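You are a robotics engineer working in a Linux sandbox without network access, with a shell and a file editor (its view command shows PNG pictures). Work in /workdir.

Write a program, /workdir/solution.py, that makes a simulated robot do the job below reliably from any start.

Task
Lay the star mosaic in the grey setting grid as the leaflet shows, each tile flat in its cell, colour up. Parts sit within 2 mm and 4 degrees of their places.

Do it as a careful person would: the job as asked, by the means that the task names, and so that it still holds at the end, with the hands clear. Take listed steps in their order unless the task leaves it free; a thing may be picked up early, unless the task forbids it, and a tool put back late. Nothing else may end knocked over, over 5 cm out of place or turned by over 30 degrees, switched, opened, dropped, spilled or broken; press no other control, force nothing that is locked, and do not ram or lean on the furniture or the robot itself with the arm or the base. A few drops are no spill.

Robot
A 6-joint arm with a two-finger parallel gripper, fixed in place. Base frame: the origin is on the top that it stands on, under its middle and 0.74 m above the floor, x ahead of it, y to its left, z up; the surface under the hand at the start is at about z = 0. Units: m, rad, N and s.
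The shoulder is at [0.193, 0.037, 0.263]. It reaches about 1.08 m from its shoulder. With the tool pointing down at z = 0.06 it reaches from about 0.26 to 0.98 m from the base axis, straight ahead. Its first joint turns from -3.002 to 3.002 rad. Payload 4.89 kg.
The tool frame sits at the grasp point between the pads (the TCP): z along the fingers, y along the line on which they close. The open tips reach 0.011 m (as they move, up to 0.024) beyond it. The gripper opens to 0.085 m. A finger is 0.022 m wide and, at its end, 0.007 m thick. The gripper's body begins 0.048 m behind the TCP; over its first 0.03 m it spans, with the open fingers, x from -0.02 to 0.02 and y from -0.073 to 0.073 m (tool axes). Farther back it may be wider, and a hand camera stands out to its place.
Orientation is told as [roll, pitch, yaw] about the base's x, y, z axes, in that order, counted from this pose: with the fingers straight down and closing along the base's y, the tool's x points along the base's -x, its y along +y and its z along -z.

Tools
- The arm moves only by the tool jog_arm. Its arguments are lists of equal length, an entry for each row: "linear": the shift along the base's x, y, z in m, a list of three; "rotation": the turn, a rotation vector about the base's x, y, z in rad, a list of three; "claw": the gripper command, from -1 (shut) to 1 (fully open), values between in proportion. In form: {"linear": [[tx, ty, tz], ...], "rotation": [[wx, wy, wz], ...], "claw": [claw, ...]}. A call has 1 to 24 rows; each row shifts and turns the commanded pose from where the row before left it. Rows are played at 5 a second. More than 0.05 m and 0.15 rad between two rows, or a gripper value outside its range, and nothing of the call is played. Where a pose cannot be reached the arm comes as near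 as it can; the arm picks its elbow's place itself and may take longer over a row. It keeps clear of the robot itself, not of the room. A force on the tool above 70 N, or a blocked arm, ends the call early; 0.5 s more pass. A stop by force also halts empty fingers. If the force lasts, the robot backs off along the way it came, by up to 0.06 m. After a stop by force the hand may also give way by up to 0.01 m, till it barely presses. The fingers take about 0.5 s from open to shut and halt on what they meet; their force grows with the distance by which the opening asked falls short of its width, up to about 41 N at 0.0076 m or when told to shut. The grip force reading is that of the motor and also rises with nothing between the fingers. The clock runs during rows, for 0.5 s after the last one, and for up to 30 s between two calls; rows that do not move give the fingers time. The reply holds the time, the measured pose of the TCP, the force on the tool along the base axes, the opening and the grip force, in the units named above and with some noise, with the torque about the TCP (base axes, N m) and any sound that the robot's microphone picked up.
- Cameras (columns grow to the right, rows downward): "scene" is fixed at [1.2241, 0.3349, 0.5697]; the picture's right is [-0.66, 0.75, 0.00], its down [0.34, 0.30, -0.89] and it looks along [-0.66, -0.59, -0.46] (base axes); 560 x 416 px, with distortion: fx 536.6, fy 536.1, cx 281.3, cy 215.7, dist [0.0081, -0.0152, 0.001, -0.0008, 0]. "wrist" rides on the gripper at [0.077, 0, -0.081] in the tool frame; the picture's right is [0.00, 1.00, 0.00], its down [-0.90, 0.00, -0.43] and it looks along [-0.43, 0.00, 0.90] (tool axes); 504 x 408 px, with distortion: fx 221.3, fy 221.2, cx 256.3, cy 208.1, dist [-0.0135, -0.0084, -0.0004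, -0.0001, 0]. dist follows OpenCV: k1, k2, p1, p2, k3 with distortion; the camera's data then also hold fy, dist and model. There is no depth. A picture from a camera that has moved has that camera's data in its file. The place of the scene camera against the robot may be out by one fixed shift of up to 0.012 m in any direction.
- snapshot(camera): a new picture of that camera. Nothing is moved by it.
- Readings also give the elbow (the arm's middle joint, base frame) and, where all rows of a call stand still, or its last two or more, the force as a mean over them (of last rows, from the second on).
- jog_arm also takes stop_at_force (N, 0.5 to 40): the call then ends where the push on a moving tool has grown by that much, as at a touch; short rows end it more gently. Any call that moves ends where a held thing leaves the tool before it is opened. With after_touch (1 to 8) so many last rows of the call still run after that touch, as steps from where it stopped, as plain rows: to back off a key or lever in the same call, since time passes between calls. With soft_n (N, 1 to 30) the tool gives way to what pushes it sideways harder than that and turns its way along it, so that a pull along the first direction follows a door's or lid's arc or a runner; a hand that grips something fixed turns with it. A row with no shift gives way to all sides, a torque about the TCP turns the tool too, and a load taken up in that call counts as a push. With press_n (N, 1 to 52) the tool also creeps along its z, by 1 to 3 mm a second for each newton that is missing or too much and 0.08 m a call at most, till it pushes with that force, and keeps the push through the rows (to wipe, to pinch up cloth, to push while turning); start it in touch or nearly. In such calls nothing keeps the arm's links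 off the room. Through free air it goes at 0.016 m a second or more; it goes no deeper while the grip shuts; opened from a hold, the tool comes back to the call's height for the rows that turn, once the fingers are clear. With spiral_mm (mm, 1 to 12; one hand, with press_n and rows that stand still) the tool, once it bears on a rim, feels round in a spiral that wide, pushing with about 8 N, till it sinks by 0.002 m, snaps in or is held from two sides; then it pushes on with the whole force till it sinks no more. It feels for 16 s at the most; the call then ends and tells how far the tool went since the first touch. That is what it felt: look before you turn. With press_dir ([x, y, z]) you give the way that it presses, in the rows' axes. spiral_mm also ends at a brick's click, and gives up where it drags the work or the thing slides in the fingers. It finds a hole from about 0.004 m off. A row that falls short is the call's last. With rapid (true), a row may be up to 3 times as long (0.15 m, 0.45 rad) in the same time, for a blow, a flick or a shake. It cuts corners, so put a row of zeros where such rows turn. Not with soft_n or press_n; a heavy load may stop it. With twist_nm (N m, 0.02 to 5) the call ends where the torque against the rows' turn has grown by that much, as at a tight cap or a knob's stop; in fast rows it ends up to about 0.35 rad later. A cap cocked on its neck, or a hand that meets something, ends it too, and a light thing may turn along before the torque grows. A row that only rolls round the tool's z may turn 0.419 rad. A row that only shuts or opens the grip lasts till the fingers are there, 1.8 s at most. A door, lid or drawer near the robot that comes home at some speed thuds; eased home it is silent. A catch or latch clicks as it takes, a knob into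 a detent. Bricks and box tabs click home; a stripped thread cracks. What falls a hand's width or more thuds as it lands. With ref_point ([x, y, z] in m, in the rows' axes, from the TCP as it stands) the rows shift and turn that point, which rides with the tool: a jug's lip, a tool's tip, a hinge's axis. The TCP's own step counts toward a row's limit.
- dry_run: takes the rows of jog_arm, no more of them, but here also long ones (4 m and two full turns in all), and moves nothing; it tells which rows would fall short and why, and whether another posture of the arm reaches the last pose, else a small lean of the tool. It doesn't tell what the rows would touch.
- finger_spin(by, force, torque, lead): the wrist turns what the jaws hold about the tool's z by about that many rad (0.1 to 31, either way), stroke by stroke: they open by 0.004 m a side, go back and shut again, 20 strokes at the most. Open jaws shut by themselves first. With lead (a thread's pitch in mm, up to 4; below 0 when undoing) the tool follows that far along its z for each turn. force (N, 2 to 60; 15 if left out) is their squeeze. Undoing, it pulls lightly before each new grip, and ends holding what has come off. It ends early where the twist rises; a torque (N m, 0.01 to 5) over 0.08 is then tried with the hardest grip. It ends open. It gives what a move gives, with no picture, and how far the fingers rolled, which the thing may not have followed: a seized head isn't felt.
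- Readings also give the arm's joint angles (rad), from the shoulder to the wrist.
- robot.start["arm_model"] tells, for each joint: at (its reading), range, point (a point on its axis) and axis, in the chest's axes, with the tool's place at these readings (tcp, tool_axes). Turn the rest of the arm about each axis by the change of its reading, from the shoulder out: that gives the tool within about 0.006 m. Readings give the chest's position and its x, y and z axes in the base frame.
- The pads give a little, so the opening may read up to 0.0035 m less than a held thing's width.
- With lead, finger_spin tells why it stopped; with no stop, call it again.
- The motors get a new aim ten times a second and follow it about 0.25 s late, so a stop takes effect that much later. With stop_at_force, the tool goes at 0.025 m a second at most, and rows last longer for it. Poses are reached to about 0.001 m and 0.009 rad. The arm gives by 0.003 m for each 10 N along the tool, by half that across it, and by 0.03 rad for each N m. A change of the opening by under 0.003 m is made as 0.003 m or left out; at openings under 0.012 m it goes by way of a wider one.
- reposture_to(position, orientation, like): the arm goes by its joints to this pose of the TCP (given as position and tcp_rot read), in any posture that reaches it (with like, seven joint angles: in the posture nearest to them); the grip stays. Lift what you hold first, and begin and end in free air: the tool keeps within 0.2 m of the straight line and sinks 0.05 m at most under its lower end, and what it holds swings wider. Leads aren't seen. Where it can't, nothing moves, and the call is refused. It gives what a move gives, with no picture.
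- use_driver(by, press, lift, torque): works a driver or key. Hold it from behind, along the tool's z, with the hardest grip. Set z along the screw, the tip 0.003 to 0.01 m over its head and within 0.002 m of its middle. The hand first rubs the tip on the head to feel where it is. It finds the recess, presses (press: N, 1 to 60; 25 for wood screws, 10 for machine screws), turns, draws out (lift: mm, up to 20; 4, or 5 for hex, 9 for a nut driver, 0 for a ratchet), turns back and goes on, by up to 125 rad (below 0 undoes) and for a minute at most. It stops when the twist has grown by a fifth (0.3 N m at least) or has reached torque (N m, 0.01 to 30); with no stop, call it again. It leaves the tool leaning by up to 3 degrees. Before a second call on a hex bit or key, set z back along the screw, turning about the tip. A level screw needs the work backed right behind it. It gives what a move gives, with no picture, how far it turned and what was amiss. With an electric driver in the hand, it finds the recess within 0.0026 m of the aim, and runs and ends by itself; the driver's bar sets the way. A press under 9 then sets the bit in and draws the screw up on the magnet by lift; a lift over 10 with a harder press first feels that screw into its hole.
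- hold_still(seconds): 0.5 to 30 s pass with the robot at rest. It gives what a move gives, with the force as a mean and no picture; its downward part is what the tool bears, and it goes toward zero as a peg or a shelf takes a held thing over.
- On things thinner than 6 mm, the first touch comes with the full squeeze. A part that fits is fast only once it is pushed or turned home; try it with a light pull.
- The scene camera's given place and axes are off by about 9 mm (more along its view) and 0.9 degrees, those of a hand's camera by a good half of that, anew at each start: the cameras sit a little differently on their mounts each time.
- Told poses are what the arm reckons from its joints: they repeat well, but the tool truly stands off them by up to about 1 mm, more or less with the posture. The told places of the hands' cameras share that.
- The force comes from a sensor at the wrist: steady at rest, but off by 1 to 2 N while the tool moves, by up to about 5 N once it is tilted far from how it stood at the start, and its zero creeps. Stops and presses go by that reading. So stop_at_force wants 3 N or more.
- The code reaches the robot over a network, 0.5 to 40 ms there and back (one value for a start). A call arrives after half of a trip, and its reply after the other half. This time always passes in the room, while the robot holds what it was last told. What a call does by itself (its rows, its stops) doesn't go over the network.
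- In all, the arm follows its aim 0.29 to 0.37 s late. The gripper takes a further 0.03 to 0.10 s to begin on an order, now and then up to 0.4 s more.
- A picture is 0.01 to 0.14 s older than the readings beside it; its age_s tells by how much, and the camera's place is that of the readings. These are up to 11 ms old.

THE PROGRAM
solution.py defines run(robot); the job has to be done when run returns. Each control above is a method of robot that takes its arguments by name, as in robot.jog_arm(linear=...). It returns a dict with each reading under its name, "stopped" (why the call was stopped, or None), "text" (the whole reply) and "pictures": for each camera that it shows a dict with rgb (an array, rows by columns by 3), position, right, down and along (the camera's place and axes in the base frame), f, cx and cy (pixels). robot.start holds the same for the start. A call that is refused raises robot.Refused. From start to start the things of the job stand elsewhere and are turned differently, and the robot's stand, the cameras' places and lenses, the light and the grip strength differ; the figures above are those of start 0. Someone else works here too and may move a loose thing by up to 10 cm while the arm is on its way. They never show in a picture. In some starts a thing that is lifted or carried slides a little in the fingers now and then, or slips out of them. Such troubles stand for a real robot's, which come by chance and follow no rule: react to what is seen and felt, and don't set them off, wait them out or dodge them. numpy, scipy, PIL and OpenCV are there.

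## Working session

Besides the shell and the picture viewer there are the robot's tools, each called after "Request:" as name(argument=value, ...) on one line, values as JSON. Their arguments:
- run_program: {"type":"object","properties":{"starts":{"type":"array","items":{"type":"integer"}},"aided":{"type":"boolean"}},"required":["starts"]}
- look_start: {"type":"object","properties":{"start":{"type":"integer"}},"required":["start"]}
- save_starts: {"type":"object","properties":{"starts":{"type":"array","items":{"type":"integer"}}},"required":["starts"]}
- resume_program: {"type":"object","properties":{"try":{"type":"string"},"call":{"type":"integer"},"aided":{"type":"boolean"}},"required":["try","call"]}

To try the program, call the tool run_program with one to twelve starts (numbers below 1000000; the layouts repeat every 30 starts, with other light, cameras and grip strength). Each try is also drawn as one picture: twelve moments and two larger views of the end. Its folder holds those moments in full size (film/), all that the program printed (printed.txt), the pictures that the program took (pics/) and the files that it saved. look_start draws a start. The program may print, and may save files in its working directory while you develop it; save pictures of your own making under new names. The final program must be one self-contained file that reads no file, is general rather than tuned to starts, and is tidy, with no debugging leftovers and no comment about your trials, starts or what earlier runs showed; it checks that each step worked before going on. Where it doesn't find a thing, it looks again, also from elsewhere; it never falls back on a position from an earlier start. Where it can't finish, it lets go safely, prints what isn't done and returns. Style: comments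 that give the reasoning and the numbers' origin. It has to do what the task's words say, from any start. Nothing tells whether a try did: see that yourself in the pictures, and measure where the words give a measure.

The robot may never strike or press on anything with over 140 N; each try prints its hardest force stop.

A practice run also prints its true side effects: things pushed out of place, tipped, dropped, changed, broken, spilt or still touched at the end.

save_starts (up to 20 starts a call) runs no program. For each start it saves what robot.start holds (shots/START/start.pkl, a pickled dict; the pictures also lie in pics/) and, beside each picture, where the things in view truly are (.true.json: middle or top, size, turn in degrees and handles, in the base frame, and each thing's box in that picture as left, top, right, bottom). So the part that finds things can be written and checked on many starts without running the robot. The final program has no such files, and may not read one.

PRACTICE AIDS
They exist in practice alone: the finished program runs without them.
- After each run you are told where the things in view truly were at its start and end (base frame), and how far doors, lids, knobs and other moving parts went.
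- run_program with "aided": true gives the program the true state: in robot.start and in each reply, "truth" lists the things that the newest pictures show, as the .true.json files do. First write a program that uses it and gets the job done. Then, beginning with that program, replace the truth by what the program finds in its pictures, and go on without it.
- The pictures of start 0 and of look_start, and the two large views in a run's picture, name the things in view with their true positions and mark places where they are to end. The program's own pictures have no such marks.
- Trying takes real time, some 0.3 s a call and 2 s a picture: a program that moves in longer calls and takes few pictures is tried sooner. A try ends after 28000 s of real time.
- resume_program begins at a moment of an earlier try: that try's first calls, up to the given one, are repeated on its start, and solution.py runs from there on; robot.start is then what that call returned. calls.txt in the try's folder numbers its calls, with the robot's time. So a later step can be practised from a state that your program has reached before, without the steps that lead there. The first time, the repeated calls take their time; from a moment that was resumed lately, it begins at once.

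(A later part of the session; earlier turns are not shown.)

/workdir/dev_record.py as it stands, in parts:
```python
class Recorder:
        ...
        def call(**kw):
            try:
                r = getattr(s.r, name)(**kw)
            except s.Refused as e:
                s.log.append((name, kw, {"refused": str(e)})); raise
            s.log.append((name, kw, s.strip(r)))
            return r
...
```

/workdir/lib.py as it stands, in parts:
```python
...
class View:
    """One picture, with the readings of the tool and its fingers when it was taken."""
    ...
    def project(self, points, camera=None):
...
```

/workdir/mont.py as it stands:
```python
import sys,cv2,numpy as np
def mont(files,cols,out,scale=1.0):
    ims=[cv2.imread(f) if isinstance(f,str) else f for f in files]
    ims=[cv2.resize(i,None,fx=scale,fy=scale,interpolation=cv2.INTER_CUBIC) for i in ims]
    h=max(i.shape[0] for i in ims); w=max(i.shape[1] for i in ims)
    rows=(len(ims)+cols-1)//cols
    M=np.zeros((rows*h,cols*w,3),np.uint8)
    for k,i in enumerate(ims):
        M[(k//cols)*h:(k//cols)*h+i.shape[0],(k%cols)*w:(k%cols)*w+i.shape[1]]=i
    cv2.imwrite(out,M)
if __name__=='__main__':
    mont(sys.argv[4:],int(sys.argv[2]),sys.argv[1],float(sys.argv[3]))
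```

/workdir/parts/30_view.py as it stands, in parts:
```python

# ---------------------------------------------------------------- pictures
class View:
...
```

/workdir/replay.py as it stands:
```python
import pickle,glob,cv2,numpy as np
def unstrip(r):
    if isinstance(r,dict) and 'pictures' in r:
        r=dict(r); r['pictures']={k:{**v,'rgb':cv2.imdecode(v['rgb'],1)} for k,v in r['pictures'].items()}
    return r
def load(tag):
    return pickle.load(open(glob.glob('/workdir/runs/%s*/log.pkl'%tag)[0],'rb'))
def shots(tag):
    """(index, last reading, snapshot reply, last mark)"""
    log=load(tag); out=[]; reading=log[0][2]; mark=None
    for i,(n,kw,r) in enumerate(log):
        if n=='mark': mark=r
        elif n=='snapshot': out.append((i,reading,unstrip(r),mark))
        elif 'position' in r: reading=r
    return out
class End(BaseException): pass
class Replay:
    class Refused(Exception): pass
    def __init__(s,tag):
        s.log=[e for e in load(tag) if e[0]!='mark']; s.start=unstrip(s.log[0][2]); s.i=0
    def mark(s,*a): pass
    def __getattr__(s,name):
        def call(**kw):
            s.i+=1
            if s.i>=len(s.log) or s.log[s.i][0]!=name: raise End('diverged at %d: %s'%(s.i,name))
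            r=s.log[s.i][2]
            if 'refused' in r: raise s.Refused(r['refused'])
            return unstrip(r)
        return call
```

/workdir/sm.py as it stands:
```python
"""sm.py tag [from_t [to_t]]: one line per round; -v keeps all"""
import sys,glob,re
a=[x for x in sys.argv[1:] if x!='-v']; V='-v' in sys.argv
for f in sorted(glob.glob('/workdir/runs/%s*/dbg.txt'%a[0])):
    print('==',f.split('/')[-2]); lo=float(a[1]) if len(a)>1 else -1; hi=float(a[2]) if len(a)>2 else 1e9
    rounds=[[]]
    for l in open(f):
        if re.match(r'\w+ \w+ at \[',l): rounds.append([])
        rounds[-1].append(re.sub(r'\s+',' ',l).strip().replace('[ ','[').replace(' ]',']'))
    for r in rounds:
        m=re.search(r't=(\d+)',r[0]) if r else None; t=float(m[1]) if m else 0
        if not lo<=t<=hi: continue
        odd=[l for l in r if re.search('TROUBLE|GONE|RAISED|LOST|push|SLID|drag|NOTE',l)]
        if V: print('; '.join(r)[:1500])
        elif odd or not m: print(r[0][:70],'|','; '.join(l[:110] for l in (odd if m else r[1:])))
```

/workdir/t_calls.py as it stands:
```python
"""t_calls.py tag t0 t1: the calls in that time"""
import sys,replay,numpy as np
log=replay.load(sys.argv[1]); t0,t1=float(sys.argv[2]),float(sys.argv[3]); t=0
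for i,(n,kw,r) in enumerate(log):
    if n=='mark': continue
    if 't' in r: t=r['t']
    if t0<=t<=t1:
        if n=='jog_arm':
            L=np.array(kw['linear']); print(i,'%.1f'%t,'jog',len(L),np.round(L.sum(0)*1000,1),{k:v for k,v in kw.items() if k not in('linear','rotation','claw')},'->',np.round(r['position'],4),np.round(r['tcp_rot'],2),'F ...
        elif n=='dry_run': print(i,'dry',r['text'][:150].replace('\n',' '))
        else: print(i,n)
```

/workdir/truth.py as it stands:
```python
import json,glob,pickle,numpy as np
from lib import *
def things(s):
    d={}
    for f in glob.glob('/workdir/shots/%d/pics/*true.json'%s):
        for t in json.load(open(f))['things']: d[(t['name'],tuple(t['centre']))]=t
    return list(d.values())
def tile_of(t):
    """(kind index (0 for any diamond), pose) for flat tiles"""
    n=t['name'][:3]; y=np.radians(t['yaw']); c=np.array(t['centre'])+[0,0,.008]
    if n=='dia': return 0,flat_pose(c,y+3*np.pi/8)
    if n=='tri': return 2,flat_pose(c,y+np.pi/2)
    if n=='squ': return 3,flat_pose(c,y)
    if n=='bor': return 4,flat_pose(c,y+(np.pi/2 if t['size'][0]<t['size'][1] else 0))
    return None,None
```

```bash
cd /workdir; ls shots | tr '\n' ' '; python - <<'E'
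from truth import *
for s in (17,21,22):
    print(s)
    for t in things(s):
        if t['name'][:3] in('tri',) or 'board' in t['name'] or 'tray' in t['name']: print('  ',{k:v for k,v in t.items() if k not in('box',)})
E
ls runs/017_start47/pics | head -5;  ls runs/017_start47/pics | wc -l
```

```text
0 1 10 11 12 13 14 15 16 17 18 19 2 20 21 22 23 24 25 26 27 28 29 3 4 5 6 7 8 9 17
   {'name': 'triangle tile', 'centre': [0.106, 0.196, 0.008], 'size': [0.028, 0.054, 0.016], 'yaw': -135.0, 'tilt': 0, 'foot_top_z': [0.0, 0.016]}
   {'name': 'triangle tile', 'centre': [0.15, 0.238, 0.017], 'size': [0.028, 0.054, 0.016], 'yaw': -48.0, 'tilt': 0, 'foot_top_z': [0.009, 0.025]}
   {'name': 'triangle tile', 'centre': [0.158, 0.134, 0.014], 'size': [0.028, 0.054, 0.016], 'yaw': -115.0, 'tilt': 90, 'foot_top_z': [0.0, 0.028]}
   {'name': 'triangle tile', 'centre': [0.052, 0.391, 0.012], 'size': [0.028, 0.054, 0.016], 'yaw': -146.0, 'tilt': 30, 'foot_top_z': [-0.01, 0.033]}
21
   {'name': 'triangle tile', 'centre': [0.931, -0.537, 0.012], 'size': [0.028, 0.054, 0.016], 'yaw': -172.0, 'tilt': 37, 'foot_top_z': [-0.012, 0.036]}
   {'name': 'triangle tile', 'centre': [0.937, -0.213, 0.008], 'size': [0.028, 0.054, 0.016], 'yaw': -42.0, 'tilt': 0, 'foot_top_z': [0.0, 0.016]}
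   {'name': 'triangle tile', 'centre': [0.945, -0.427, 0.008], 'size': [0.028, 0.054, 0.016], 'yaw': 174.0, 'tilt': 0, 'foot_top_z': [0.0, 0.016]}
   {'name': 'triangle tile', 'centre': [0.857, -0.2, 0.008], 'size': [0.028, 0.054, 0.016], 'yaw': -4.0, 'tilt': 0, 'foot_top_z': [0.0, 0.016]}
22
   {'name': 'triangle tile', 'centre': [0.136, 0.221, 0.017], 'size': [0.028, 0.054, 0.016], 'yaw': -125.0, 'tilt': 0, 'foot_top_z': [0.009, 0.025]}
   {'name': 'triangle tile', 'centre': [0.051, 0.243, 0.008], 'size': [0.028, 0.054, 0.016], 'yaw': 30.0, 'tilt': 0, 'foot_top_z': [0.0, 0.016]}
   {'name': 'triangle tile', 'centre': [0.209, 0.078, 0.008], 'size': [0.028, 0.054, 0.016], 'yaw': 70.0, 'tilt': 0, 'foot_top_z': [0.0, 0.016]}
   {'name': 'triangle tile', 'centre': [0.14, 0.332, 0.015], 'size': [0.028, 0.054, 0.016], 'yaw': 80.0, 'tilt': 14, 'foot_top_z': [0.0, 0.03]}
000_scene.json
000_scene.png
000_wrist.json
000_wrist.png
005_wrist.json
186
```

```bash
cd /workdir; cat > t_pics.py <<'E'
"""t_pics.py out cols scale tag:call ... """
import sys,replay,cv2
from mont import mont
ims=[];logs={}
for a in sys.argv[4:]:
    tag,i=a.split(':')
    if tag not in logs: logs[tag]=replay.load(tag)
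    r=replay.unstrip(logs[tag][int(i)][2]); im=list(r['pictures'].values())[0]['rgb'][...,::-1].copy()
    cv2.putText(im,a,(5,15),0,.5,(0,255,255),1); ims.append(im)
mont(ims,int(sys.argv[2]),sys.argv[1],float(sys.argv[3]))
E
python t_pics.py v/a.png 2 1.3 017_start47:295 017_start47:307 017_start51:263 017_start51:274
```

```text
(no output)
```

View /workdir/v/a.png

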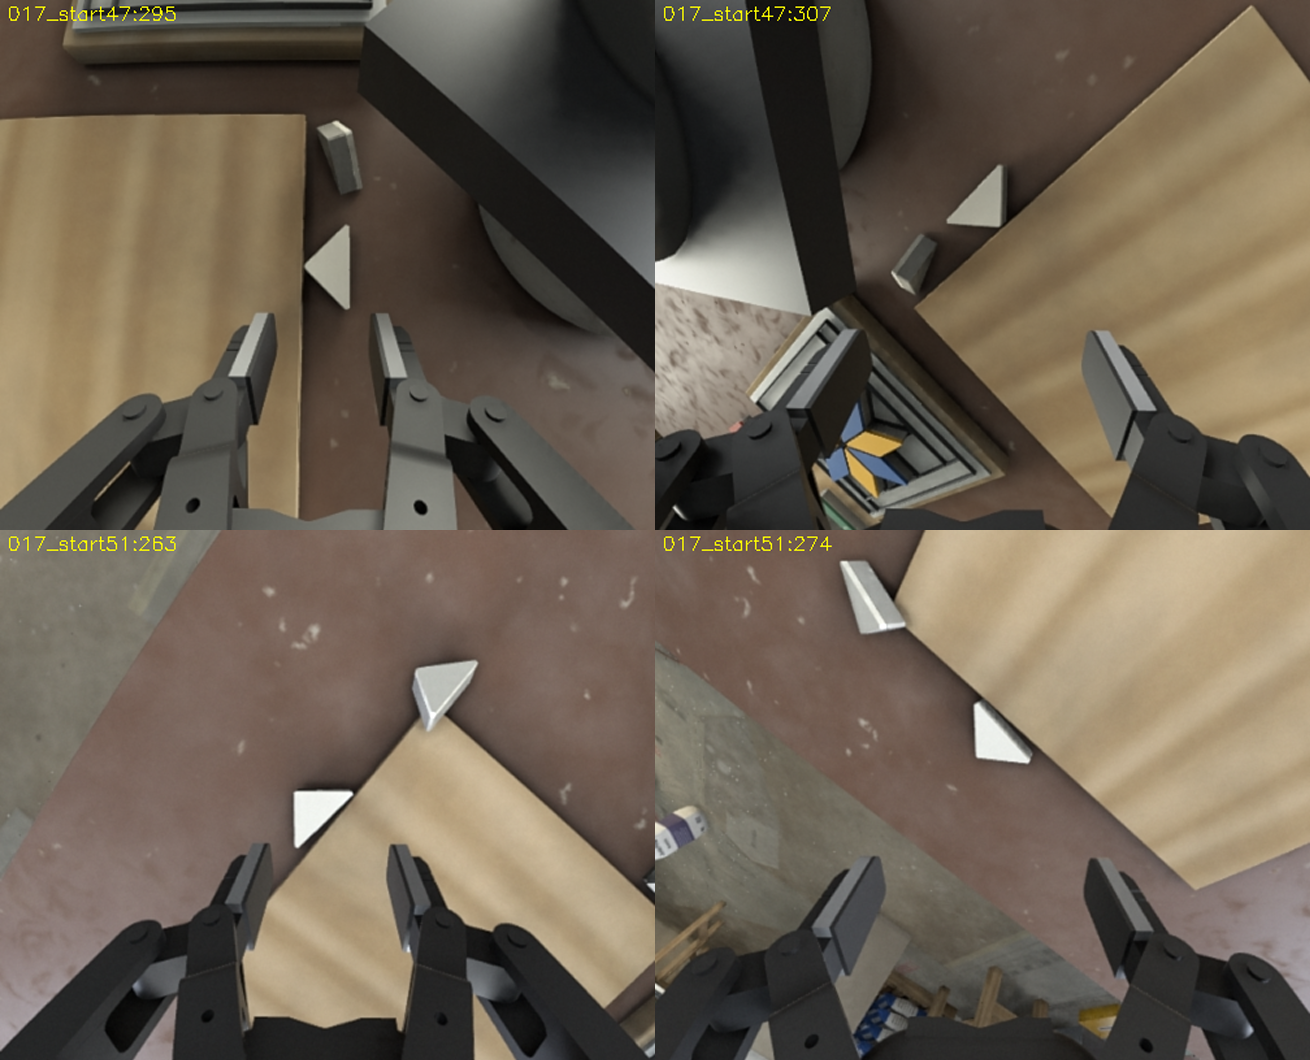

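```bash
cd /workdir; python - <<'E'
from truth import *
import collections
names=collections.Counter()
for s in range(30):
    T=things(s); names.update(t['name'] for t in T)
    out=[]
    ntri=sum(t['name'][:3]=='tri' for t in T)
    for t in T:
        if 'tile' not in t['name']: continue
        c=t['centre']; r=np.hypot(c[0]-.06,c[1])
        odd=t['tilt']>1 or r>.92 or r<.3 or c[2]<.012
        if odd: out.append('%s(%.2f,%.2f,z%d) r%.2f t%d'%(t['name'][:3],c[0],c[1],1000*c[2],r,t['tilt']))
    print(s,'ntri',ntri,'; '.join(out))
print(names)
E
```

```text
0 ntri 4 dia(0.90,-0.40,z17) r0.93 t0; dia(0.94,-0.33,z14) r0.94 t11; tri(0.79,-0.21,z8) r0.76 t0; tri(0.88,-0.21,z11) r0.84 t18; squ(0.10,-0.28,z17) r0.29 t0; squ(0.18,-0.28,z17) r0.30 t0
1 ntri 4 dia(0.93,-0.36,z16) r0.94 t16; dia(0.94,-0.28,z15) r0.92 t11; tri(0.93,-0.12,z8) r0.88 t0; tri(0.71,-0.10,z10) r0.66 t16; squ(0.18,-0.17,z17) r0.21 t0; squ(0.24,-0.13,z16) r0.22 t21
2 ntri 4 dia(0.25,0.52,z15) r0.55 t12; tri(0.15,0.14,z8) r0.16 t0; tri(0.11,0.28,z17) r0.29 t0; tri(0.07,0.21,z8) r0.21 t0; tri(0.03,0.35,z17) r0.35 t20
3 ntri 4 dia(0.33,-0.89,z14) r0.93 t11; tri(0.40,-0.87,z17) r0.93 t0; tri(0.25,-0.89,z13) r0.90 t26; squ(0.34,-0.03,z17) r0.29 t0
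4 ntri 4 dia(0.77,-0.17,z14) r0.73 t32; tri(0.64,-0.15,z8) r0.59 t0; tri(0.89,-0.48,z13) r0.96 t27; squ(0.13,-0.24,z17) r0.25 t0; squ(0.00,-0.30,z13) r0.31 t11; squ(0.01,-0.37,z13) r0.38 t12
5 ntri 4 dia(0.83,-0.52,z17) r0.92 t0; dia(0.90,-0.47,z12) r0.96 t19; tri(0.82,-0.20,z8) r0.78 t0; tri(0.74,-0.20,z10) r0.71 t15; squ(0.03,-0.28,z17) r0.28 t0; squ(0.13,-0.28,z17) r0.28 t0; squ(0.19,-0.21,z14) r0.25 t13
6 ntri 4 dia(0.91,-0.53,z16) r1.00 t14; dia(0.75,-0.20,z8) r0.72 t0; dia(0.91,-0.42,z17) r0.95 t0; tri(0.83,-0.22,z12) r0.80 t33; squ(0.07,-0.34,z14) r0.34 t16
7 ntri 4 dia(0.89,-0.48,z17) r0.96 t0; dia(0.74,-0.19,z8) r0.71 t0; tri(0.86,-0.20,z8) r0.83 t0; tri(0.91,-0.36,z17) r0.92 t0; tri(0.94,-0.26,z11) r0.92 t19; squ(0.06,-0.31,z13) r0.31 t11
8 ntri 4 dia(0.89,-0.54,z13) r0.99 t27; tri(0.72,-0.21,z8) r0.69 t0; tri(0.89,-0.24,z11) r0.87 t22; squ(0.01,-0.38,z14) r0.38 t13; squ(0.01,-0.46,z14) r0.46 t13
9 ntri 4 tri(0.12,0.19,z14) r0.20 t14; tri(0.09,0.25,z17) r0.26 t0; tri(-0.00,0.29,z8) r0.30 t0; tri(0.03,0.37,z12) r0.37 t22; squ(0.42,-0.14,z13) r0.39 t10
10 ntri 4 dia(0.89,-0.48,z17) r0.96 t0; dia(0.94,-0.23,z13) r0.91 t24; dia(0.90,-0.39,z17) r0.93 t0; tri(0.74,-0.21,z8) r0.71 t0; tri(0.85,-0.21,z8) r0.81 t0; squ(0.27,-0.20,z12) r0.29 t13; squ(0.11,-0.28,z17) r0.28 t0
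11 ntri 4 dia(0.94,-0.47,z13) r0.99 t25; dia(0.91,-0.37,z17) r0.93 t0; dia(0.93,-0.21,z8) r0.90 t0; tri(0.74,-0.20,z8) r0.71 t0; tri(0.80,-0.22,z15) r0.78 t15; squ(0.07,-0.43,z15) r0.43 t16; squ(0.25,-0.21,z13) r0.28 t11
12 ntri 4 dia(0.17,0.24,z17) r0.26 t0; dia(0.10,0.45,z14) r0.45 t12; tri(0.01,0.28,z8) r0.28 t0; tri(0.10,0.28,z17) r0.29 t0; tri(0.05,0.39,z8) r0.39 t0; squ(0.69,-0.20,z15) r0.66 t20
13 ntri 4 dia(0.92,-0.50,z17) r1.00 t0; dia(0.94,-0.41,z14) r0.97 t13; tri(0.91,-0.21,z8) r0.88 t0; squ(0.06,-0.33,z13) r0.33 t13; squ(0.18,-0.28,z17) r0.30 t0
14 ntri 4 dia(0.76,-0.53,z16) r0.88 t15; dia(0.94,-0.37,z15) r0.95 t12; dia(0.70,-0.22,z15) r0.68 t13; dia(0.80,-0.20,z8) r0.77 t0; dia(0.94,-0.45,z13) r0.99 t26; tri(0.95,-0.29,z8) r0.94 t0; tri(0.94,-0.21,z8) r0.90 t0; squ(0.11,-0.28,z17) r0.28 t0
15 ntri 4 dia(0.89,-0.48,z17) r0.96 t0; tri(0.89,-0.20,z8) r0.86 t0; tri(0.77,-0.20,z8) r0.74 t0; squ(0.08,-0.29,z17) r0.29 t0; squ(0.18,-0.28,z17) r0.30 t0
16 ntri 4 dia(0.90,-0.41,z14) r0.93 t10; dia(0.89,-0.16,z8) r0.84 t0; dia(0.88,-0.33,z16) r0.88 t19; tri(0.66,-0.15,z8) r0.62 t0; tri(0.79,-0.15,z10) r0.75 t15; squ(0.04,-0.26,z17) r0.26 t0; squ(0.20,-0.22,z17) r0.26 t0; squ(0.26,-0.16,z13) r0.26 t12
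17 ntri 4 dia(0.07,0.28,z17) r0.28 t0; dia(0.10,0.45,z14) r0.45 t11; tri(0.11,0.20,z8) r0.20 t0; tri(0.15,0.24,z17) r0.25 t0; tri(0.16,0.13,z14) r0.17 t90; tri(0.05,0.39,z12) r0.39 t30; squ(0.46,-0.17,z8) r0.43 t0
18 ntri 4 dia(0.92,-0.44,z17) r0.96 t0; tri(0.71,-0.16,z8) r0.67 t0; tri(0.87,-0.16,z8) r0.82 t0; squ(0.17,-0.23,z17) r0.25 t0; squ(0.06,-0.28,z14) r0.29 t17; squ(0.24,-0.23,z17) r0.29 t0
19 ntri 4 tri(0.59,-0.21,z11) r0.57 t18; squ(-0.03,-0.31,z15) r0.32 t20; squ(0.08,-0.28,z17) r0.28 t0; squ(0.14,-0.28,z17) r0.29 t0
20 ntri 4 dia(0.84,-0.50,z15) r0.92 t12; tri(0.73,-0.20,z8) r0.70 t0; tri(0.84,-0.29,z8) r0.83 t0; squ(-0.04,-0.36,z14) r0.37 t13; squ(0.08,-0.28,z17) r0.28 t0; squ(0.14,-0.24,z17) r0.25 t0
21 ntri 4 dia(0.89,-0.48,z17) r0.96 t0; tri(0.93,-0.54,z12) r1.02 t37; tri(0.94,-0.21,z8) r0.90 t0; tri(0.94,-0.43,z8) r0.98 t0; tri(0.86,-0.20,z8) r0.82 t0; squ(0.09,-0.28,z17) r0.29 t0; squ(0.28,-0.20,z8) r0.29 t0
22 ntri 4 dia(0.19,0.26,z17) r0.29 t0; dia(0.18,0.17,z17) r0.21 t0; dia(0.19,0.40,z14) r0.42 t11; tri(0.14,0.22,z17) r0.23 t0; tri(0.05,0.24,z8) r0.24 t0; tri(0.21,0.08,z8) r0.17 t0; tri(0.14,0.33,z15) r0.34 t14
23 ntri 4 dia(0.91,-0.47,z17) r0.97 t0; dia(0.76,-0.21,z8) r0.73 t0; squ(0.18,-0.28,z17) r0.30 t0; squ(0.25,-0.21,z13) r0.28 t12
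24 ntri 4 dia(0.88,0.12,z14) r0.83 t21; dia(0.64,0.36,z8) r0.68 t0; dia(0.80,0.39,z8) r0.84 t0; tri(0.56,0.27,z8) r0.57 t0; squ(0.32,-0.37,z15) r0.45 t17; squ(0.22,-0.20,z17) r0.25 t0; squ(0.26,-0.07,z17) r0.21 t0
25 ntri 4 dia(0.93,-0.50,z16) r1.00 t19; dia(0.94,-0.38,z8) r0.96 t0; dia(0.83,-0.51,z17) r0.92 t0; dia(0.94,-0.21,z13) r0.90 t23; tri(0.79,-0.20,z8) r0.76 t0; squ(0.06,-0.34,z13) r0.34 t13
26 ntri 2 dia(0.45,0.34,z8) r0.52 t0; tri(0.29,0.09,z17) r0.25 t0; squ(0.20,-0.37,z13) r0.39 t14
27 ntri 4 dia(0.84,-0.50,z13) r0.93 t20; tri(0.84,-0.42,z8) r0.88 t0; tri(0.84,-0.24,z8) r0.81 t0; squ(0.01,-0.28,z17) r0.28 t0; squ(0.20,-0.20,z8) r0.25 t0
28 ntri 4 dia(0.75,0.44,z8) r0.82 t0; dia(0.94,0.24,z14) r0.91 t10; dia(0.87,0.29,z14) r0.87 t28; squ(0.18,-0.24,z13) r0.26 t11; squ(0.28,-0.02,z13) r0.22 t12; squ(0.26,-0.14,z17) r0.25 t0
29 ntri 4 dia(0.83,0.08,z8) r0.77 t0; tri(0.50,0.22,z8) r0.49 t0; tri(0.57,0.29,z8) r0.59 t0; squ(0.11,-0.28,z17) r0.29 t0; squ(0.15,-0.23,z17) r0.25 t0
Counter({'diamond tile': 239, 'triangle tile': 118, 'square tile': 91, 'mosaic setting grid': 30, 'border tile': 2})
```

```bash
cd /workdir; python sm.py 017_start51 460 510 -v; python sm.py 017_start47 755 765 -v;  python sm.py 017_start47 935 995 -v; python t_calls.py 017_start51 464 508 | grep -v dry | cut -c1-150; python t_calls.py 017_start47 758 781 | grep snap;  python t_calls.py 017_start47 940 998 | grep snap
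```

```text
== 017_start51
white triangle at [0.927 -0.535 0.022] t=465 f0 0.44; score 0.68; try 0.25 0.79 0.50 1 tilt 28 low -3.1; try 1.2 0.81 0.73 1 tilt 67 low -1.2; GONE
white triangle at [0.945 -0.428 0.016] t=472 f4 1.00; try 0.0 1.00 0.98 1 tilt 0 low 1.3; follow 0.95 2 tilt 0; TROUBLE a finger met something beside the white triangle
white triangle at [0.924 -0.535 0.024] t=496 f0 0.31; try 0.0 0.98 0.77 1 tilt 27 low -4.3; try 0.25 0.97 0.64 1 tilt 13 low 17.7; try 1.2 0.80 0.70 1 tilt 61 low -6.8; follow 0.88 2 tilt 35; TROUBLE a white triangle cannot be reached
white triangle at [0.932 -0.544 0.018] t=504 f1 1.00; try 0.0 0.79 0.51 1 tilt 20 low -1.0; try 0.25 0.90 0.55 1 tilt 12 low 19.6; try 1.2 0.90 0.59 1 tilt 15 low 26.1; GONE
white triangle at [0.945 -0.428 0.015] t=507 f5 1.00; try 0.0 0.98 0.95 1 tilt 0 low -1.8; follow 0.94 2 tilt 0; TROUBLE a finger met something beside the white triangle
== 017_start47
white triangle at [0.158 0.127 0.015] t=760 f0 0.27; score 0.57; score 0.64; score 0.76; follow 0.49 2 tilt 0; score 0.52; score 0.74; score 0.74; follow 0.39 3 tilt 25; score 0.68; score 0.66; score 0.63; GONE
== 017_start47
white triangle at [0.163 0.128 0.016] t=941 f0 0.26; score 0.55; score 0.73; score 0.73; follow 0.34 2 tilt 12; score 0.69; score 0.73; score 0.70; score 0.52; score 0.56; score 0.65; follow 0.30 3 tilt 13; score 0.43; score 0.70; score 0.55; score 0.59; try 0.25 0.79 0.78 2 tilt 31 low 1.0; try 1.2 0.79 0.43 3 tilt 85 low 13.5; follow 0.49 1 tilt 31; score 0.60; score 0.68; score 0.69; score 0.57; score 0.77; score 0.75; follow 0.47 3 tilt 30; score 0.67; try 0.25 0.80 0.65 3 tilt 0 low 7.8; try 1.2 0.79 0.40 2 tilt 69 low 7.0; TROUBLE a white triangle cannot be reached
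white triangle at [0.257 0.051 0.024] t=990 f1 1.00; follow 0.58 1 tilt 0; score 0.60; try 0.25 0.78 0.72 1 tilt 58 low 9.1; score 0.75; follow 0.00 0 tilt 67; score 0.61; score 0.71; score 0.71; score 0.62; score 0.70; score 0.62; GONE
301 464.9 jog 4 [-14.7  18.5  52.7] {} -> [ 0.9227 -0.4165  0.0841] [0.   0.42 2.25] F [1.0, -0.8, 0.5] w 0.058 None
303 470.6 jog 24 [-23.1 -89.1   6.6] {} -> [ 0.9    -0.5057  0.0907] [-0.2  -0.51 -0.43] F [1.1, -0.4, 0.8] w 0.052 None
304 472.1 jog 4 [ -3.8 -11.   -1.8] {} -> [ 0.8957 -0.5168  0.089 ] [ 0.   -0.56 -0.83] F [1.4, -0.6, 0.9] w 0.052 None
305 snapshot
307 478.8 jog 24 [23.9 89.4  0.9] {} -> [ 0.9203 -0.4273  0.0903] [-0.16  0.4   1.87] F [0.6, -0.6, 0.6] w 0.052 None
308 480.3 jog 4 [ 2.1 11.3 -3. ] {} -> [ 0.9223 -0.4158  0.0871] [-0.    0.42  2.24] F [1.2, -1.1, 0.8] w 0.052 None
309 snapshot
311 484.5 jog 16 [13.8 19.7 42. ] {} -> [ 0.9359 -0.3965  0.1289] [-0.27 -0.13  0.7 ] F [0.4, -0.8, -0.1] w 0.0853 None
312 snapshot
314 489.0 jog 16 [-13.7 -19.5 -42.5] {} -> [ 0.9222 -0.4154  0.0866] [-0.    0.42  2.24] F [1.1, -0.8, 1.0] w 0.0525 None
315 493.6 jog 15 [ 16.4 -20.8 -59.4] {'stop_at_force': 4} -> [ 0.938  -0.4356  0.0318] [-0.    0.42  2.24] F [1.1, -0.9, 1.9] w 0.0525 stopped in row 
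316 494.9 jog 2 [0. 0. 0.] {} -> [ 0.9375 -0.4349  0.0315] [-0.    0.42  2.24] F [1.0, -0.6, 0.8] w 0.0585 None
317 496.4 jog 4 [-14.5  18.2  52.6] {} -> [ 0.9226 -0.4169  0.0839] [-0.    0.42  2.24] F [0.9, -1.0, 0.6] w 0.0585 None
319 498.2 jog 4 [-26.5 -94.5   7.8] {} -> [ 0.8962 -0.5112  0.0921] [0.01 0.56 2.16] F [1.1, -0.6, 0.7] w 0.0525 None
320 snapshot
322 501.8 jog 9 [-11.7  27.9  10.7] {} -> [ 0.8846 -0.4832  0.1028] [-0.57  0.2   1.32] F [1.2, -1.1, 0.5] w 0.0853 None
323 snapshot
324 503.2 jog 2 [0. 0. 0.] {} -> [ 0.8847 -0.4832  0.1029] [-0.57  0.2   1.32] F [1.4, -0.7, 0.4] w 0.0853 None
325 504.2 jog 2 [0. 0. 0.] {} -> [ 0.8847 -0.4832  0.1029] [-0.57  0.2   1.32] F [1.3, -1.0, 0.7] w 0.0853 None
327 507.0 jog 9 [ 26.2 -16.5  20.7] {} -> [ 0.9109 -0.4999  0.1233] [-0.29  0.09  1.3 ] F [0.7, -0.4, 0.0] w 0.0853 None
328 snapshot
437 snapshot
440 snapshot
443 snapshot
536 snapshot
540 snapshot
543 snapshot
549 snapshot
552 snapshot
557 snapshot
```

```bash
cd /workdir; cat > t_crop.py <<'E'
"""t_crop.py out x y z tag:call,call.. : crops round a point"""
import sys,replay,cv2,numpy as np
from lib import *
from mont import mont
P=np.array([float(x) for x in sys.argv[2:5]]); tag,calls=sys.argv[5].split(':'); ims=[]
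for i,reading,r,_ in replay.shots(tag):
    if str(i) in calls.split(','):
        v=View(r['pictures']['wrist'],reading,np.zeros(6)); u=v.project(P)
        im=cv2.getRectSubPix(np.uint8(v.rgb[...,::-1]),(100,100),tuple(map(float,u))); im=cv2.resize(im,None,fx=3,fy=3,interpolation=cv2.INTER_CUBIC)
        cv2.putText(im,str(i),(5,15),0,.5,(0,255,255),1); ims.append(im)
mont(ims,5,sys.argv[1])
E
python t_crop.py v/a.png .931 -.537 .012 017_start51:263,274,305,320,323,328; python t_crop.py v/b.png .158 .134 .014 017_start47:295,307,437,440,443,536,540,543,549,552; python mont.py v/c.png 1 1 v/a.png v/b.png
```

```text
(no output)
```

View /workdir/v/c.png

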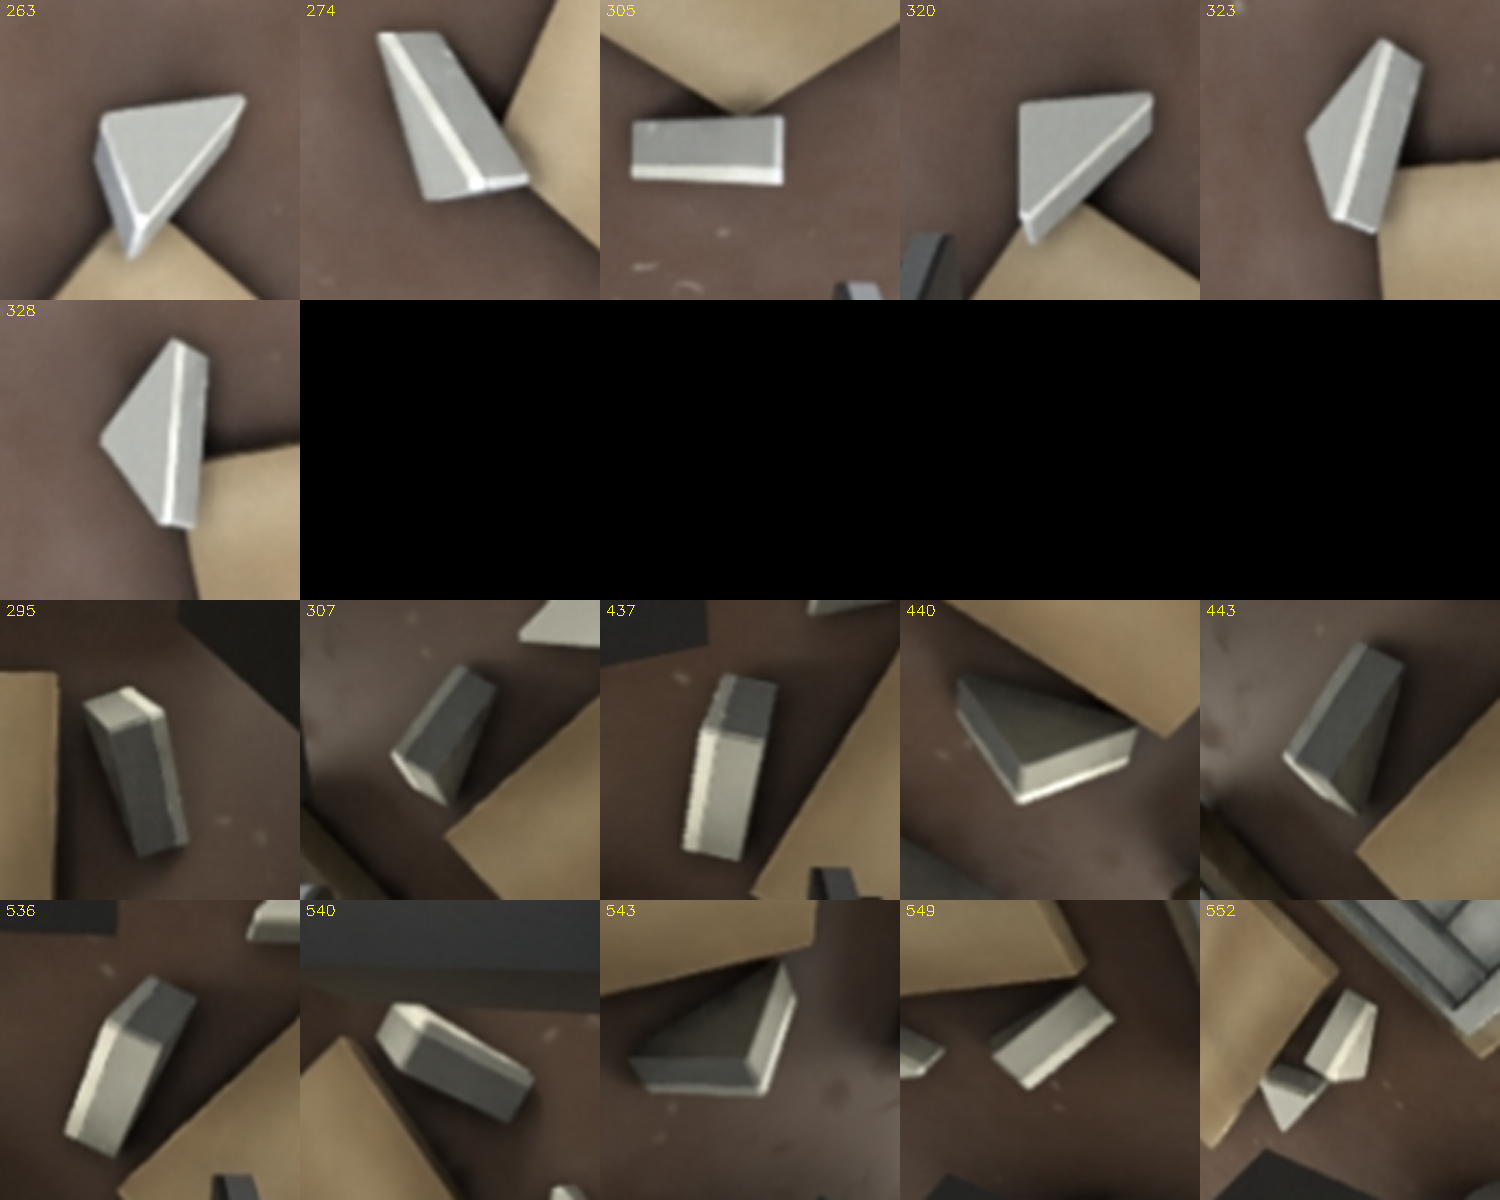

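```bash
cd /workdir; python sm.py 017_start47 115 150 -v; python sm.py 017_start56 80 115 -v; python t_calls.py 017_start47 118 140 | grep -v dry | cut -c1-170;  python t_calls.py 017_start56 85 105 | grep -v dry | cut -c1-170; python sm.py 017_start52 | cut -c1-140 | head -50
```

```text
== 017_start47
blue diamond at [0.297 0.382 0.026] t=118 f0 0.81; try 0.0 1.00 0.99 1 tilt 0 low 10.5; TROUBLE nothing is to be felt where a face should be
blue diamond at [0.299 0.381 0.026] t=142 f1 1.00; try 0.0 0.81 0.96 1 tilt 0 low 10.0; follow 0.91 2 tilt 0; grip 1 cost 1.20 0.0304 22.2 [0.8 -0.3 -0.3] tilt 6; park [0.553 0.102 0.] True 1.1
== 017_start56
blue diamond at [0.481 0.285 0.026] t=85 f0 0.75; try 0.0 1.00 0.93 1 tilt 0 low 9.8; TROUBLE nothing is to be felt where a face should be
blue diamond at [0.48 0.287 0.026] t=98 f1 1.00; try 0.0 1.00 0.89 1 tilt 0 low 11.4; follow 0.87 2 tilt 0; felt -2.0 top 25.1 fit 0.87; grip up 1 cost 0.00 0.0296 26.0 [0.4 0.6 0.4] tilt 0; held 0.82 [0.22 -0.07 0.01] -2.4 loose 0.85 [-0.1 -0. 0.2] [-0.7 -0.4 -0.1]; cell 0 [-0.07 0.24 -0.11]; stop True [-0.04 0.3 0.16] -3.0; SEAT 0.0
79 118.2 jog 3 [ 0.   0.1 21.7] {} -> [0.3687 0.0912 0.0863] [-0.   -0.01 -1.56] F [0.6, 0.2, 0.2] w 0.0072 None
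81 120.3 jog 7 [  44.  -162.5  113.7] {} -> [ 0.4126 -0.071   0.2   ] [ 0.    0.   -1.77] F [0.5, 0.3, 0.4] w 0.0072 None
82 reposture_to
84 130.5 jog 24 [-41.4 372.2 -71.4] {} -> [0.371  0.3004 0.1281] [ 0.   0.  -2.6] F [0.5, -0.6, 0.2] w 0.0404 None
85 132.5 jog 7 [-74.3  80.9 -17.8] {} -> [0.2968 0.3817 0.1108] [ 0.    0.   -2.02] F [0.4, 0.3, 0.0] w 0.0404 None
86 snapshot
88 133.9 jog 2 [ 1.9 -0.2  0.2] {} -> [0.299  0.3808 0.1109] [ 0.    0.   -2.02] F [0.4, -0.1, 0.1] w 0.0404 None
89 139.0 jog 15 [  0.    0.3 -73.8] {'stop_at_force': 4} -> [0.2993 0.3815 0.0371] [ 0.    0.   -2.02] F [0.3, -0.3, 0.4] w 0.0088 None
57 85.1 jog 3 [ 0.  0. 22.] {} -> [ 0.3494 -0.1392  0.0864] [-0.   -0.   -0.67] F [-0.2, 0.3, -1.0] w 0.0072 None
59 88.7 jog 14 [131.7 424.5  24.7] {} -> [0.4811 0.2856 0.1109] [-0.   -0.   -0.41] F [0.7, 0.3, -0.7] w 0.0412 None
60 snapshot
62 89.9 jog 2 [-1.   1.4 -0.6] {} -> [0.48   0.2861 0.111 ] [ 0.   -0.   -0.41] F [0.9, -0.7, -1.4] w 0.0412 None
63 95.0 jog 14 [  0.1   0.2 -73.3] {'stop_at_force': 4} -> [0.4798 0.286  0.0365] [ 0.   -0.   -0.41] F [-0.3, -0.5, -0.7] w 0.0084 None
64 96.2 jog 2 [0. 0. 0.] {} -> [0.4798 0.286  0.0365] [ 0.   -0.   -0.41] F [-0.3, -0.5, -0.4] w 0.0144 None
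65 97.7 jog 4 [ 0.   0.  49.3] {} -> [0.48   0.2861 0.086 ] [ 0.   -0.   -0.41] F [1.2, -0.1, -0.4] w 0.0144 None
67 100.2 jog 9 [ 0.1  0.3 24.2] {} -> [0.4804 0.2866 0.1105] [0.   0.   0.37] F [1.1, -0.5, -0.5] w 0.0404 None
68 snapshot
70 101.8 jog 3 [-39.  -11.   30.2] {} -> [0.4413 0.276  0.1407] [0.   0.   0.37] F [0.5, 0.3, -1.3] w 0.0852 None
71 snapshot
== 017_start52
calibrated 7 0.91 | gauge 0.73 level 23.8; mount [0.0037 -0.0057 -0.0052 0.0021 0.0031 0.0045] [0.4988 0.0622 0.0243] [-0.0055 0.0033 0.8553
white triangle at [0.208 0.078 0.017] t=397 f0 0.86 | TROUBLE the fingers did not close on the sides of the white triangle
white triangle at [0.331 -0.127 0.024] t=534 f0 0.08 | GONE
white triangle at [0.504 -0.072 0.038] t=560 f0 0.24 | GONE
white triangle at [0.497 -0.016 0.014] t=588 f0 0.16 | GONE
white triangle at [0.675 -0.16 0.017] t=616 f0 0.33 | GONE
white triangle at [0.726 -0.175 0.025] t=636 f0 0.30 | GONE
white triangle at [0.613 -0.128 0.014] t=662 f0 0.29 | GONE
white triangle at [0.557 -0.256 0.021] t=693 f0 0.28 | GONE
white triangle at [0.426 0.001 0.057] t=712 f0 0.09 | GONE
white triangle at [0.642 -0.091 0.017] t=729 f0 0.25 | GONE
white triangle at [0.801 -0.252 0.023] t=744 f0 0.15 | GONE
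white triangle at [0.509 -0.081 0.019] t=814 f0 0.19 | GONE
white triangle at [0.493 -0.006 0.045] t=848 f0 0.14 | GONE
white triangle at [0.721 -0.177 0.022] t=862 f0 0.31 | GONE
white triangle at [0.611 -0.126 0.014] t=900 f0 0.31 | GONE
white triangle at [0.66 -0.162 0.025] t=929 f0 0.30 | GONE
white triangle at [0.64 -0.092 0.015] t=950 f0 0.25 | GONE
white triangle at [0.784 -0.269 0.024] t=965 f0 0.23 | GONE
white triangle at [0.5 0.001 0.055] t=986 f0 0.11 | GONE
white triangle at [0.728 -0.093 0.017] t=1005 f0 0.31 | GONE
white triangle at [0.767 -0.14 0.018] t=1022 f0 0.30 | GONE
white triangle at [0.628 -0.113 0.02] t=1049 f0 0.29 | GONE
white triangle at [0.556 -0.247 0.026] t=1070 f0 0.29 | GONE
white triangle at [0.695 -0.047 0.026] t=1088 f0 0.29 | GONE
white triangle at [0.644 -0.262 0.02] t=1107 f0 0.21 | GONE
white triangle at [0.508 -0.081 0.016] t=1141 f0 0.19 | GONE
white triangle at [0.502 -0.011 0.057] t=1160 f0 0.12 | GONE
white triangle at [0.723 -0.178 0.02] t=1183 f0 0.31 | GONE
white triangle at [0.662 -0.162 0.025] t=1203 f0 0.29 | GONE
white triangle at [0.468 0.167 0.041] t=1233 f0 0.25 | GONE
white triangle at [0.359 0.051 0.035] t=1253 f0 0.21 | GONE
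white triangle at [0.492 0.176 0.055] t=1280 f0 0.20 | GONE
white triangle at [0.419 0.136 0.053] t=1297 f0 0.13 | GONE
white triangle at [0.504 -0.081 0.019] t=1320 f0 0.17 | GONE
white triangle at [0.583 -0.627 0.027] t=1349 f0 0.24 | GONE
white triangle at [0.544 -0.631 0.023] t=1363 f0 0.11 | GONE
white triangle at [0.646 -0.083 0.017] t=1396 f0 0.31 | GONE
white triangle at [0.611 -0.121 0.018] t=1410 f0 0.29 | GONE
white triangle at [0.653 -0.167 0.018] t=1432 f0 0.23 | GONE
yellow diamond at [0.461 0.044 0.041] t=1856 f0 1.00 | TROUBLE a finger met something beside the yellow diamond
yellow diamond at [0.461 0.044 0.041] t=1977 f0 1.00 | TROUBLE nothing is to be felt where a face should be
yellow diamond at [0.48 0.101 0.04] t=1990 f0 1.00 | TROUBLE a finger met something beside the yellow diamond
yellow diamond at [0.518 0.025 0.041] t=2005 f0 1.00 | TROUBLE nothing is to be felt where a face should be
```

```bash
cd /workdir; python t_calls.py 017_start47 139 152 | grep -v dry | cut -c1-170; python - <<'E'
import replay
for tag,i in(('017_start47',89),('017_start56',63)):
    n,kw,r=replay.load(tag)[i]; print(kw); print(r['text'][:700])
E
python t_pics.py v/a.png 3 1 017_start56:60 017_start56:68 017_start56:71 017_start47:86 017_start47:94 017_start47:97
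```

```text
89 139.0 jog 15 [  0.    0.3 -73.8] {'stop_at_force': 4} -> [0.2993 0.3815 0.0371] [ 0.    0.   -2.02] F [0.3, -0.3, 0.4] w 0.0088 None
90 140.3 jog 2 [0. 0. 0.] {} -> [0.2993 0.3815 0.0371] [ 0.    0.   -2.02] F [0.4, -0.1, 0.5] w 0.0148 None
91 141.7 jog 4 [-0.1  0.  49.1] {} -> [0.299  0.3816 0.0863] [ 0.    0.   -2.02] F [0.1, -0.2, 0.3] w 0.0148 None
93 144.2 jog 9 [-0.1  0.  24.8] {} -> [0.2987 0.3816 0.111 ] [-0.  -0.  -2.8] F [0.3, -0.3, -0.6] w 0.0408 None
94 snapshot
96 145.8 jog 4 [-36.4 -79.4  28.1] {} -> [0.2622 0.302  0.1386] [-0.  -0.  -2.8] F [0.5, 0.4, 0.0] w 0.0852 None
97 snapshot
99 151.5 jog 19 [ 94.7 -98.9  60.9] {} -> [0.3575 0.2034 0.2003] [ 0.   -0.    2.17] F [-0.2, 0.4, 0.1] w 0.0852 None
{'linear': [[-0.0, 0.0001, -0.0178], [0.0, 0.0, -0.0177], [0.0, 0.0001, -0.0178], [0.0, 0.0, -0.0018000000000000002], [0.0, 0.0, -0.0019], [0.0, 0.0, -0.0019], [0.0, 0.0, -0.0018000000000000002], [0.0, 0.0, -0.0019], [0.0, 0.0, -0.0019], [0.0, 0.0, -0.0018000000000000002], [0.0, 0.0, -0.0019], [0.0, 0.0, -0.0018000000000000002], [0.0, 0.0, -0.0019], [0.0, 0.0001, -0.0019], [0.0, 0.0, 0.0]], 'rotation': [[0.0, 0.0, 0.0], [0.0, 0.0, 0.0], [0.0, 0.0, 0.0], [0.0, 0.0, 0.0], [0.0, 0.0, 0.0], [0.0, 0.0, 0.0], [0.0, 0.0, 0.0], [0.0, 0.0, 0.0], [0.0, 0.0, 0.0], [0.0, 0.0, 0.0], [0.0, 0.0, 0.0], [0.0, 0.0, 0.0], [0.0, 0.0, 0.0], [0.0, 0.0, 0.0], [0.0, 0.0, 0.0]], 'claw': [-0.8117647058823529, -0.8117647058823529, -0.8117647058823529, -0.8117647058823529, -0.8117647058823529, -0.8117647058823529, -0.8117647058823529, -0.8117647058823529, -0.8117647058823529, -0.8117647058823529, -0.8117647058823529, -0.8117647058823529, -0.8117647058823529, -0.8117647058823529, -0.8117647058823529], 'stop_at_force': 4}
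t: 139.0
position: [0.2993, 0.3815, 0.0371]
tcp_rot: [0.001, 0.002, -2.016]
wrist_force: [0.3, -0.3, 0.4]
wrist_torque: [0.03, 0.04, 0.0]
gripper_width: 0.0088
grip_force: 0.0
joint angles: [0.709, 0.723, 0.0, 1.731, -0.686, -1.571, -0.415]
elbow: [0.2691, 0.1881, 0.5819]
joints allow a turn about the tool's z of: [3.316, -2.618]
chest position: [0.0, -0.0, 0.263]
chest axes: [[1.0, 0.0, 0.0], [0.0, 1.0, 0.0], [0.0, 0.0, 1.0]]
{'linear': [[0.0, 0.0, -0.0178], [0.0, 0.0001, -0.0179], [0.0, 0.0, -0.0178], [0.0, 0.0, -0.002], [0.0, 0.0001, -0.0019], [0.0, 0.0, -0.002], [0.0, 0.0, -0.002], [0.0, 0.0, -0.002], [0.0, 0.0, -0.002], [0.0, 0.0, -0.0019], [0.0, 0.0, -0.002], [0.0001, 0.0, -0.002], [0.0, 0.0, -0.002], [0.0, 0.0, 0.0]], 'rotation': [[0.0, 0.0, 0.0], [0.0, 0.0, 0.0], [0.0, 0.0, 0.0], [0.0, 0.0, 0.0], [0.0, 0.0, 0.0], [0.0, 0.0, 0.0], [0.0, 0.0, 0.0], [0.0, 0.0, 0.0], [0.0, 0.0, 0.0], [0.0, 0.0, 0.0], [0.0, 0.0, 0.0], [0.0, 0.0, 0.0], [0.0, 0.0, 0.0], [0.0, 0.0, 0.0]], 'claw': [-0.8117647058823529, -0.8117647058823529, -0.8117647058823529, -0.8117647058823529, -0.8117647058823529, -0.8117647058823529, -0.8117647058823529, -0.8117647058823529, -0.8117647058823529, -0.8117647058823529, -0.8117647058823529, -0.8117647058823529, -0.8117647058823529, -0.8117647058823529], 'stop_at_force': 4}
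t: 95.0
position: [0.4798, 0.286, 0.0365]
tcp_rot: [0.0, -0.002, -0.412]
wrist_force: [-0.3, -0.5, -0.7]
wrist_torque: [0.08, -0.05, 0.01]
gripper_width: 0.0084
grip_force: 0.0
joint angles: [0.332, 0.531, 0.0, 2.149, 2.681, 1.573, 0.744]
elbow: [0.261, 0.077, 0.6299]
joints allow a turn about the tool's z of: [2.269, -3.665]
chest position: [-0.0002, -0.0, 0.263]
chest axes: [[1.0, 0.0, 0.0], [0.0, 1.0, 0.0], [0.0, 0.0, 1.0]]
```

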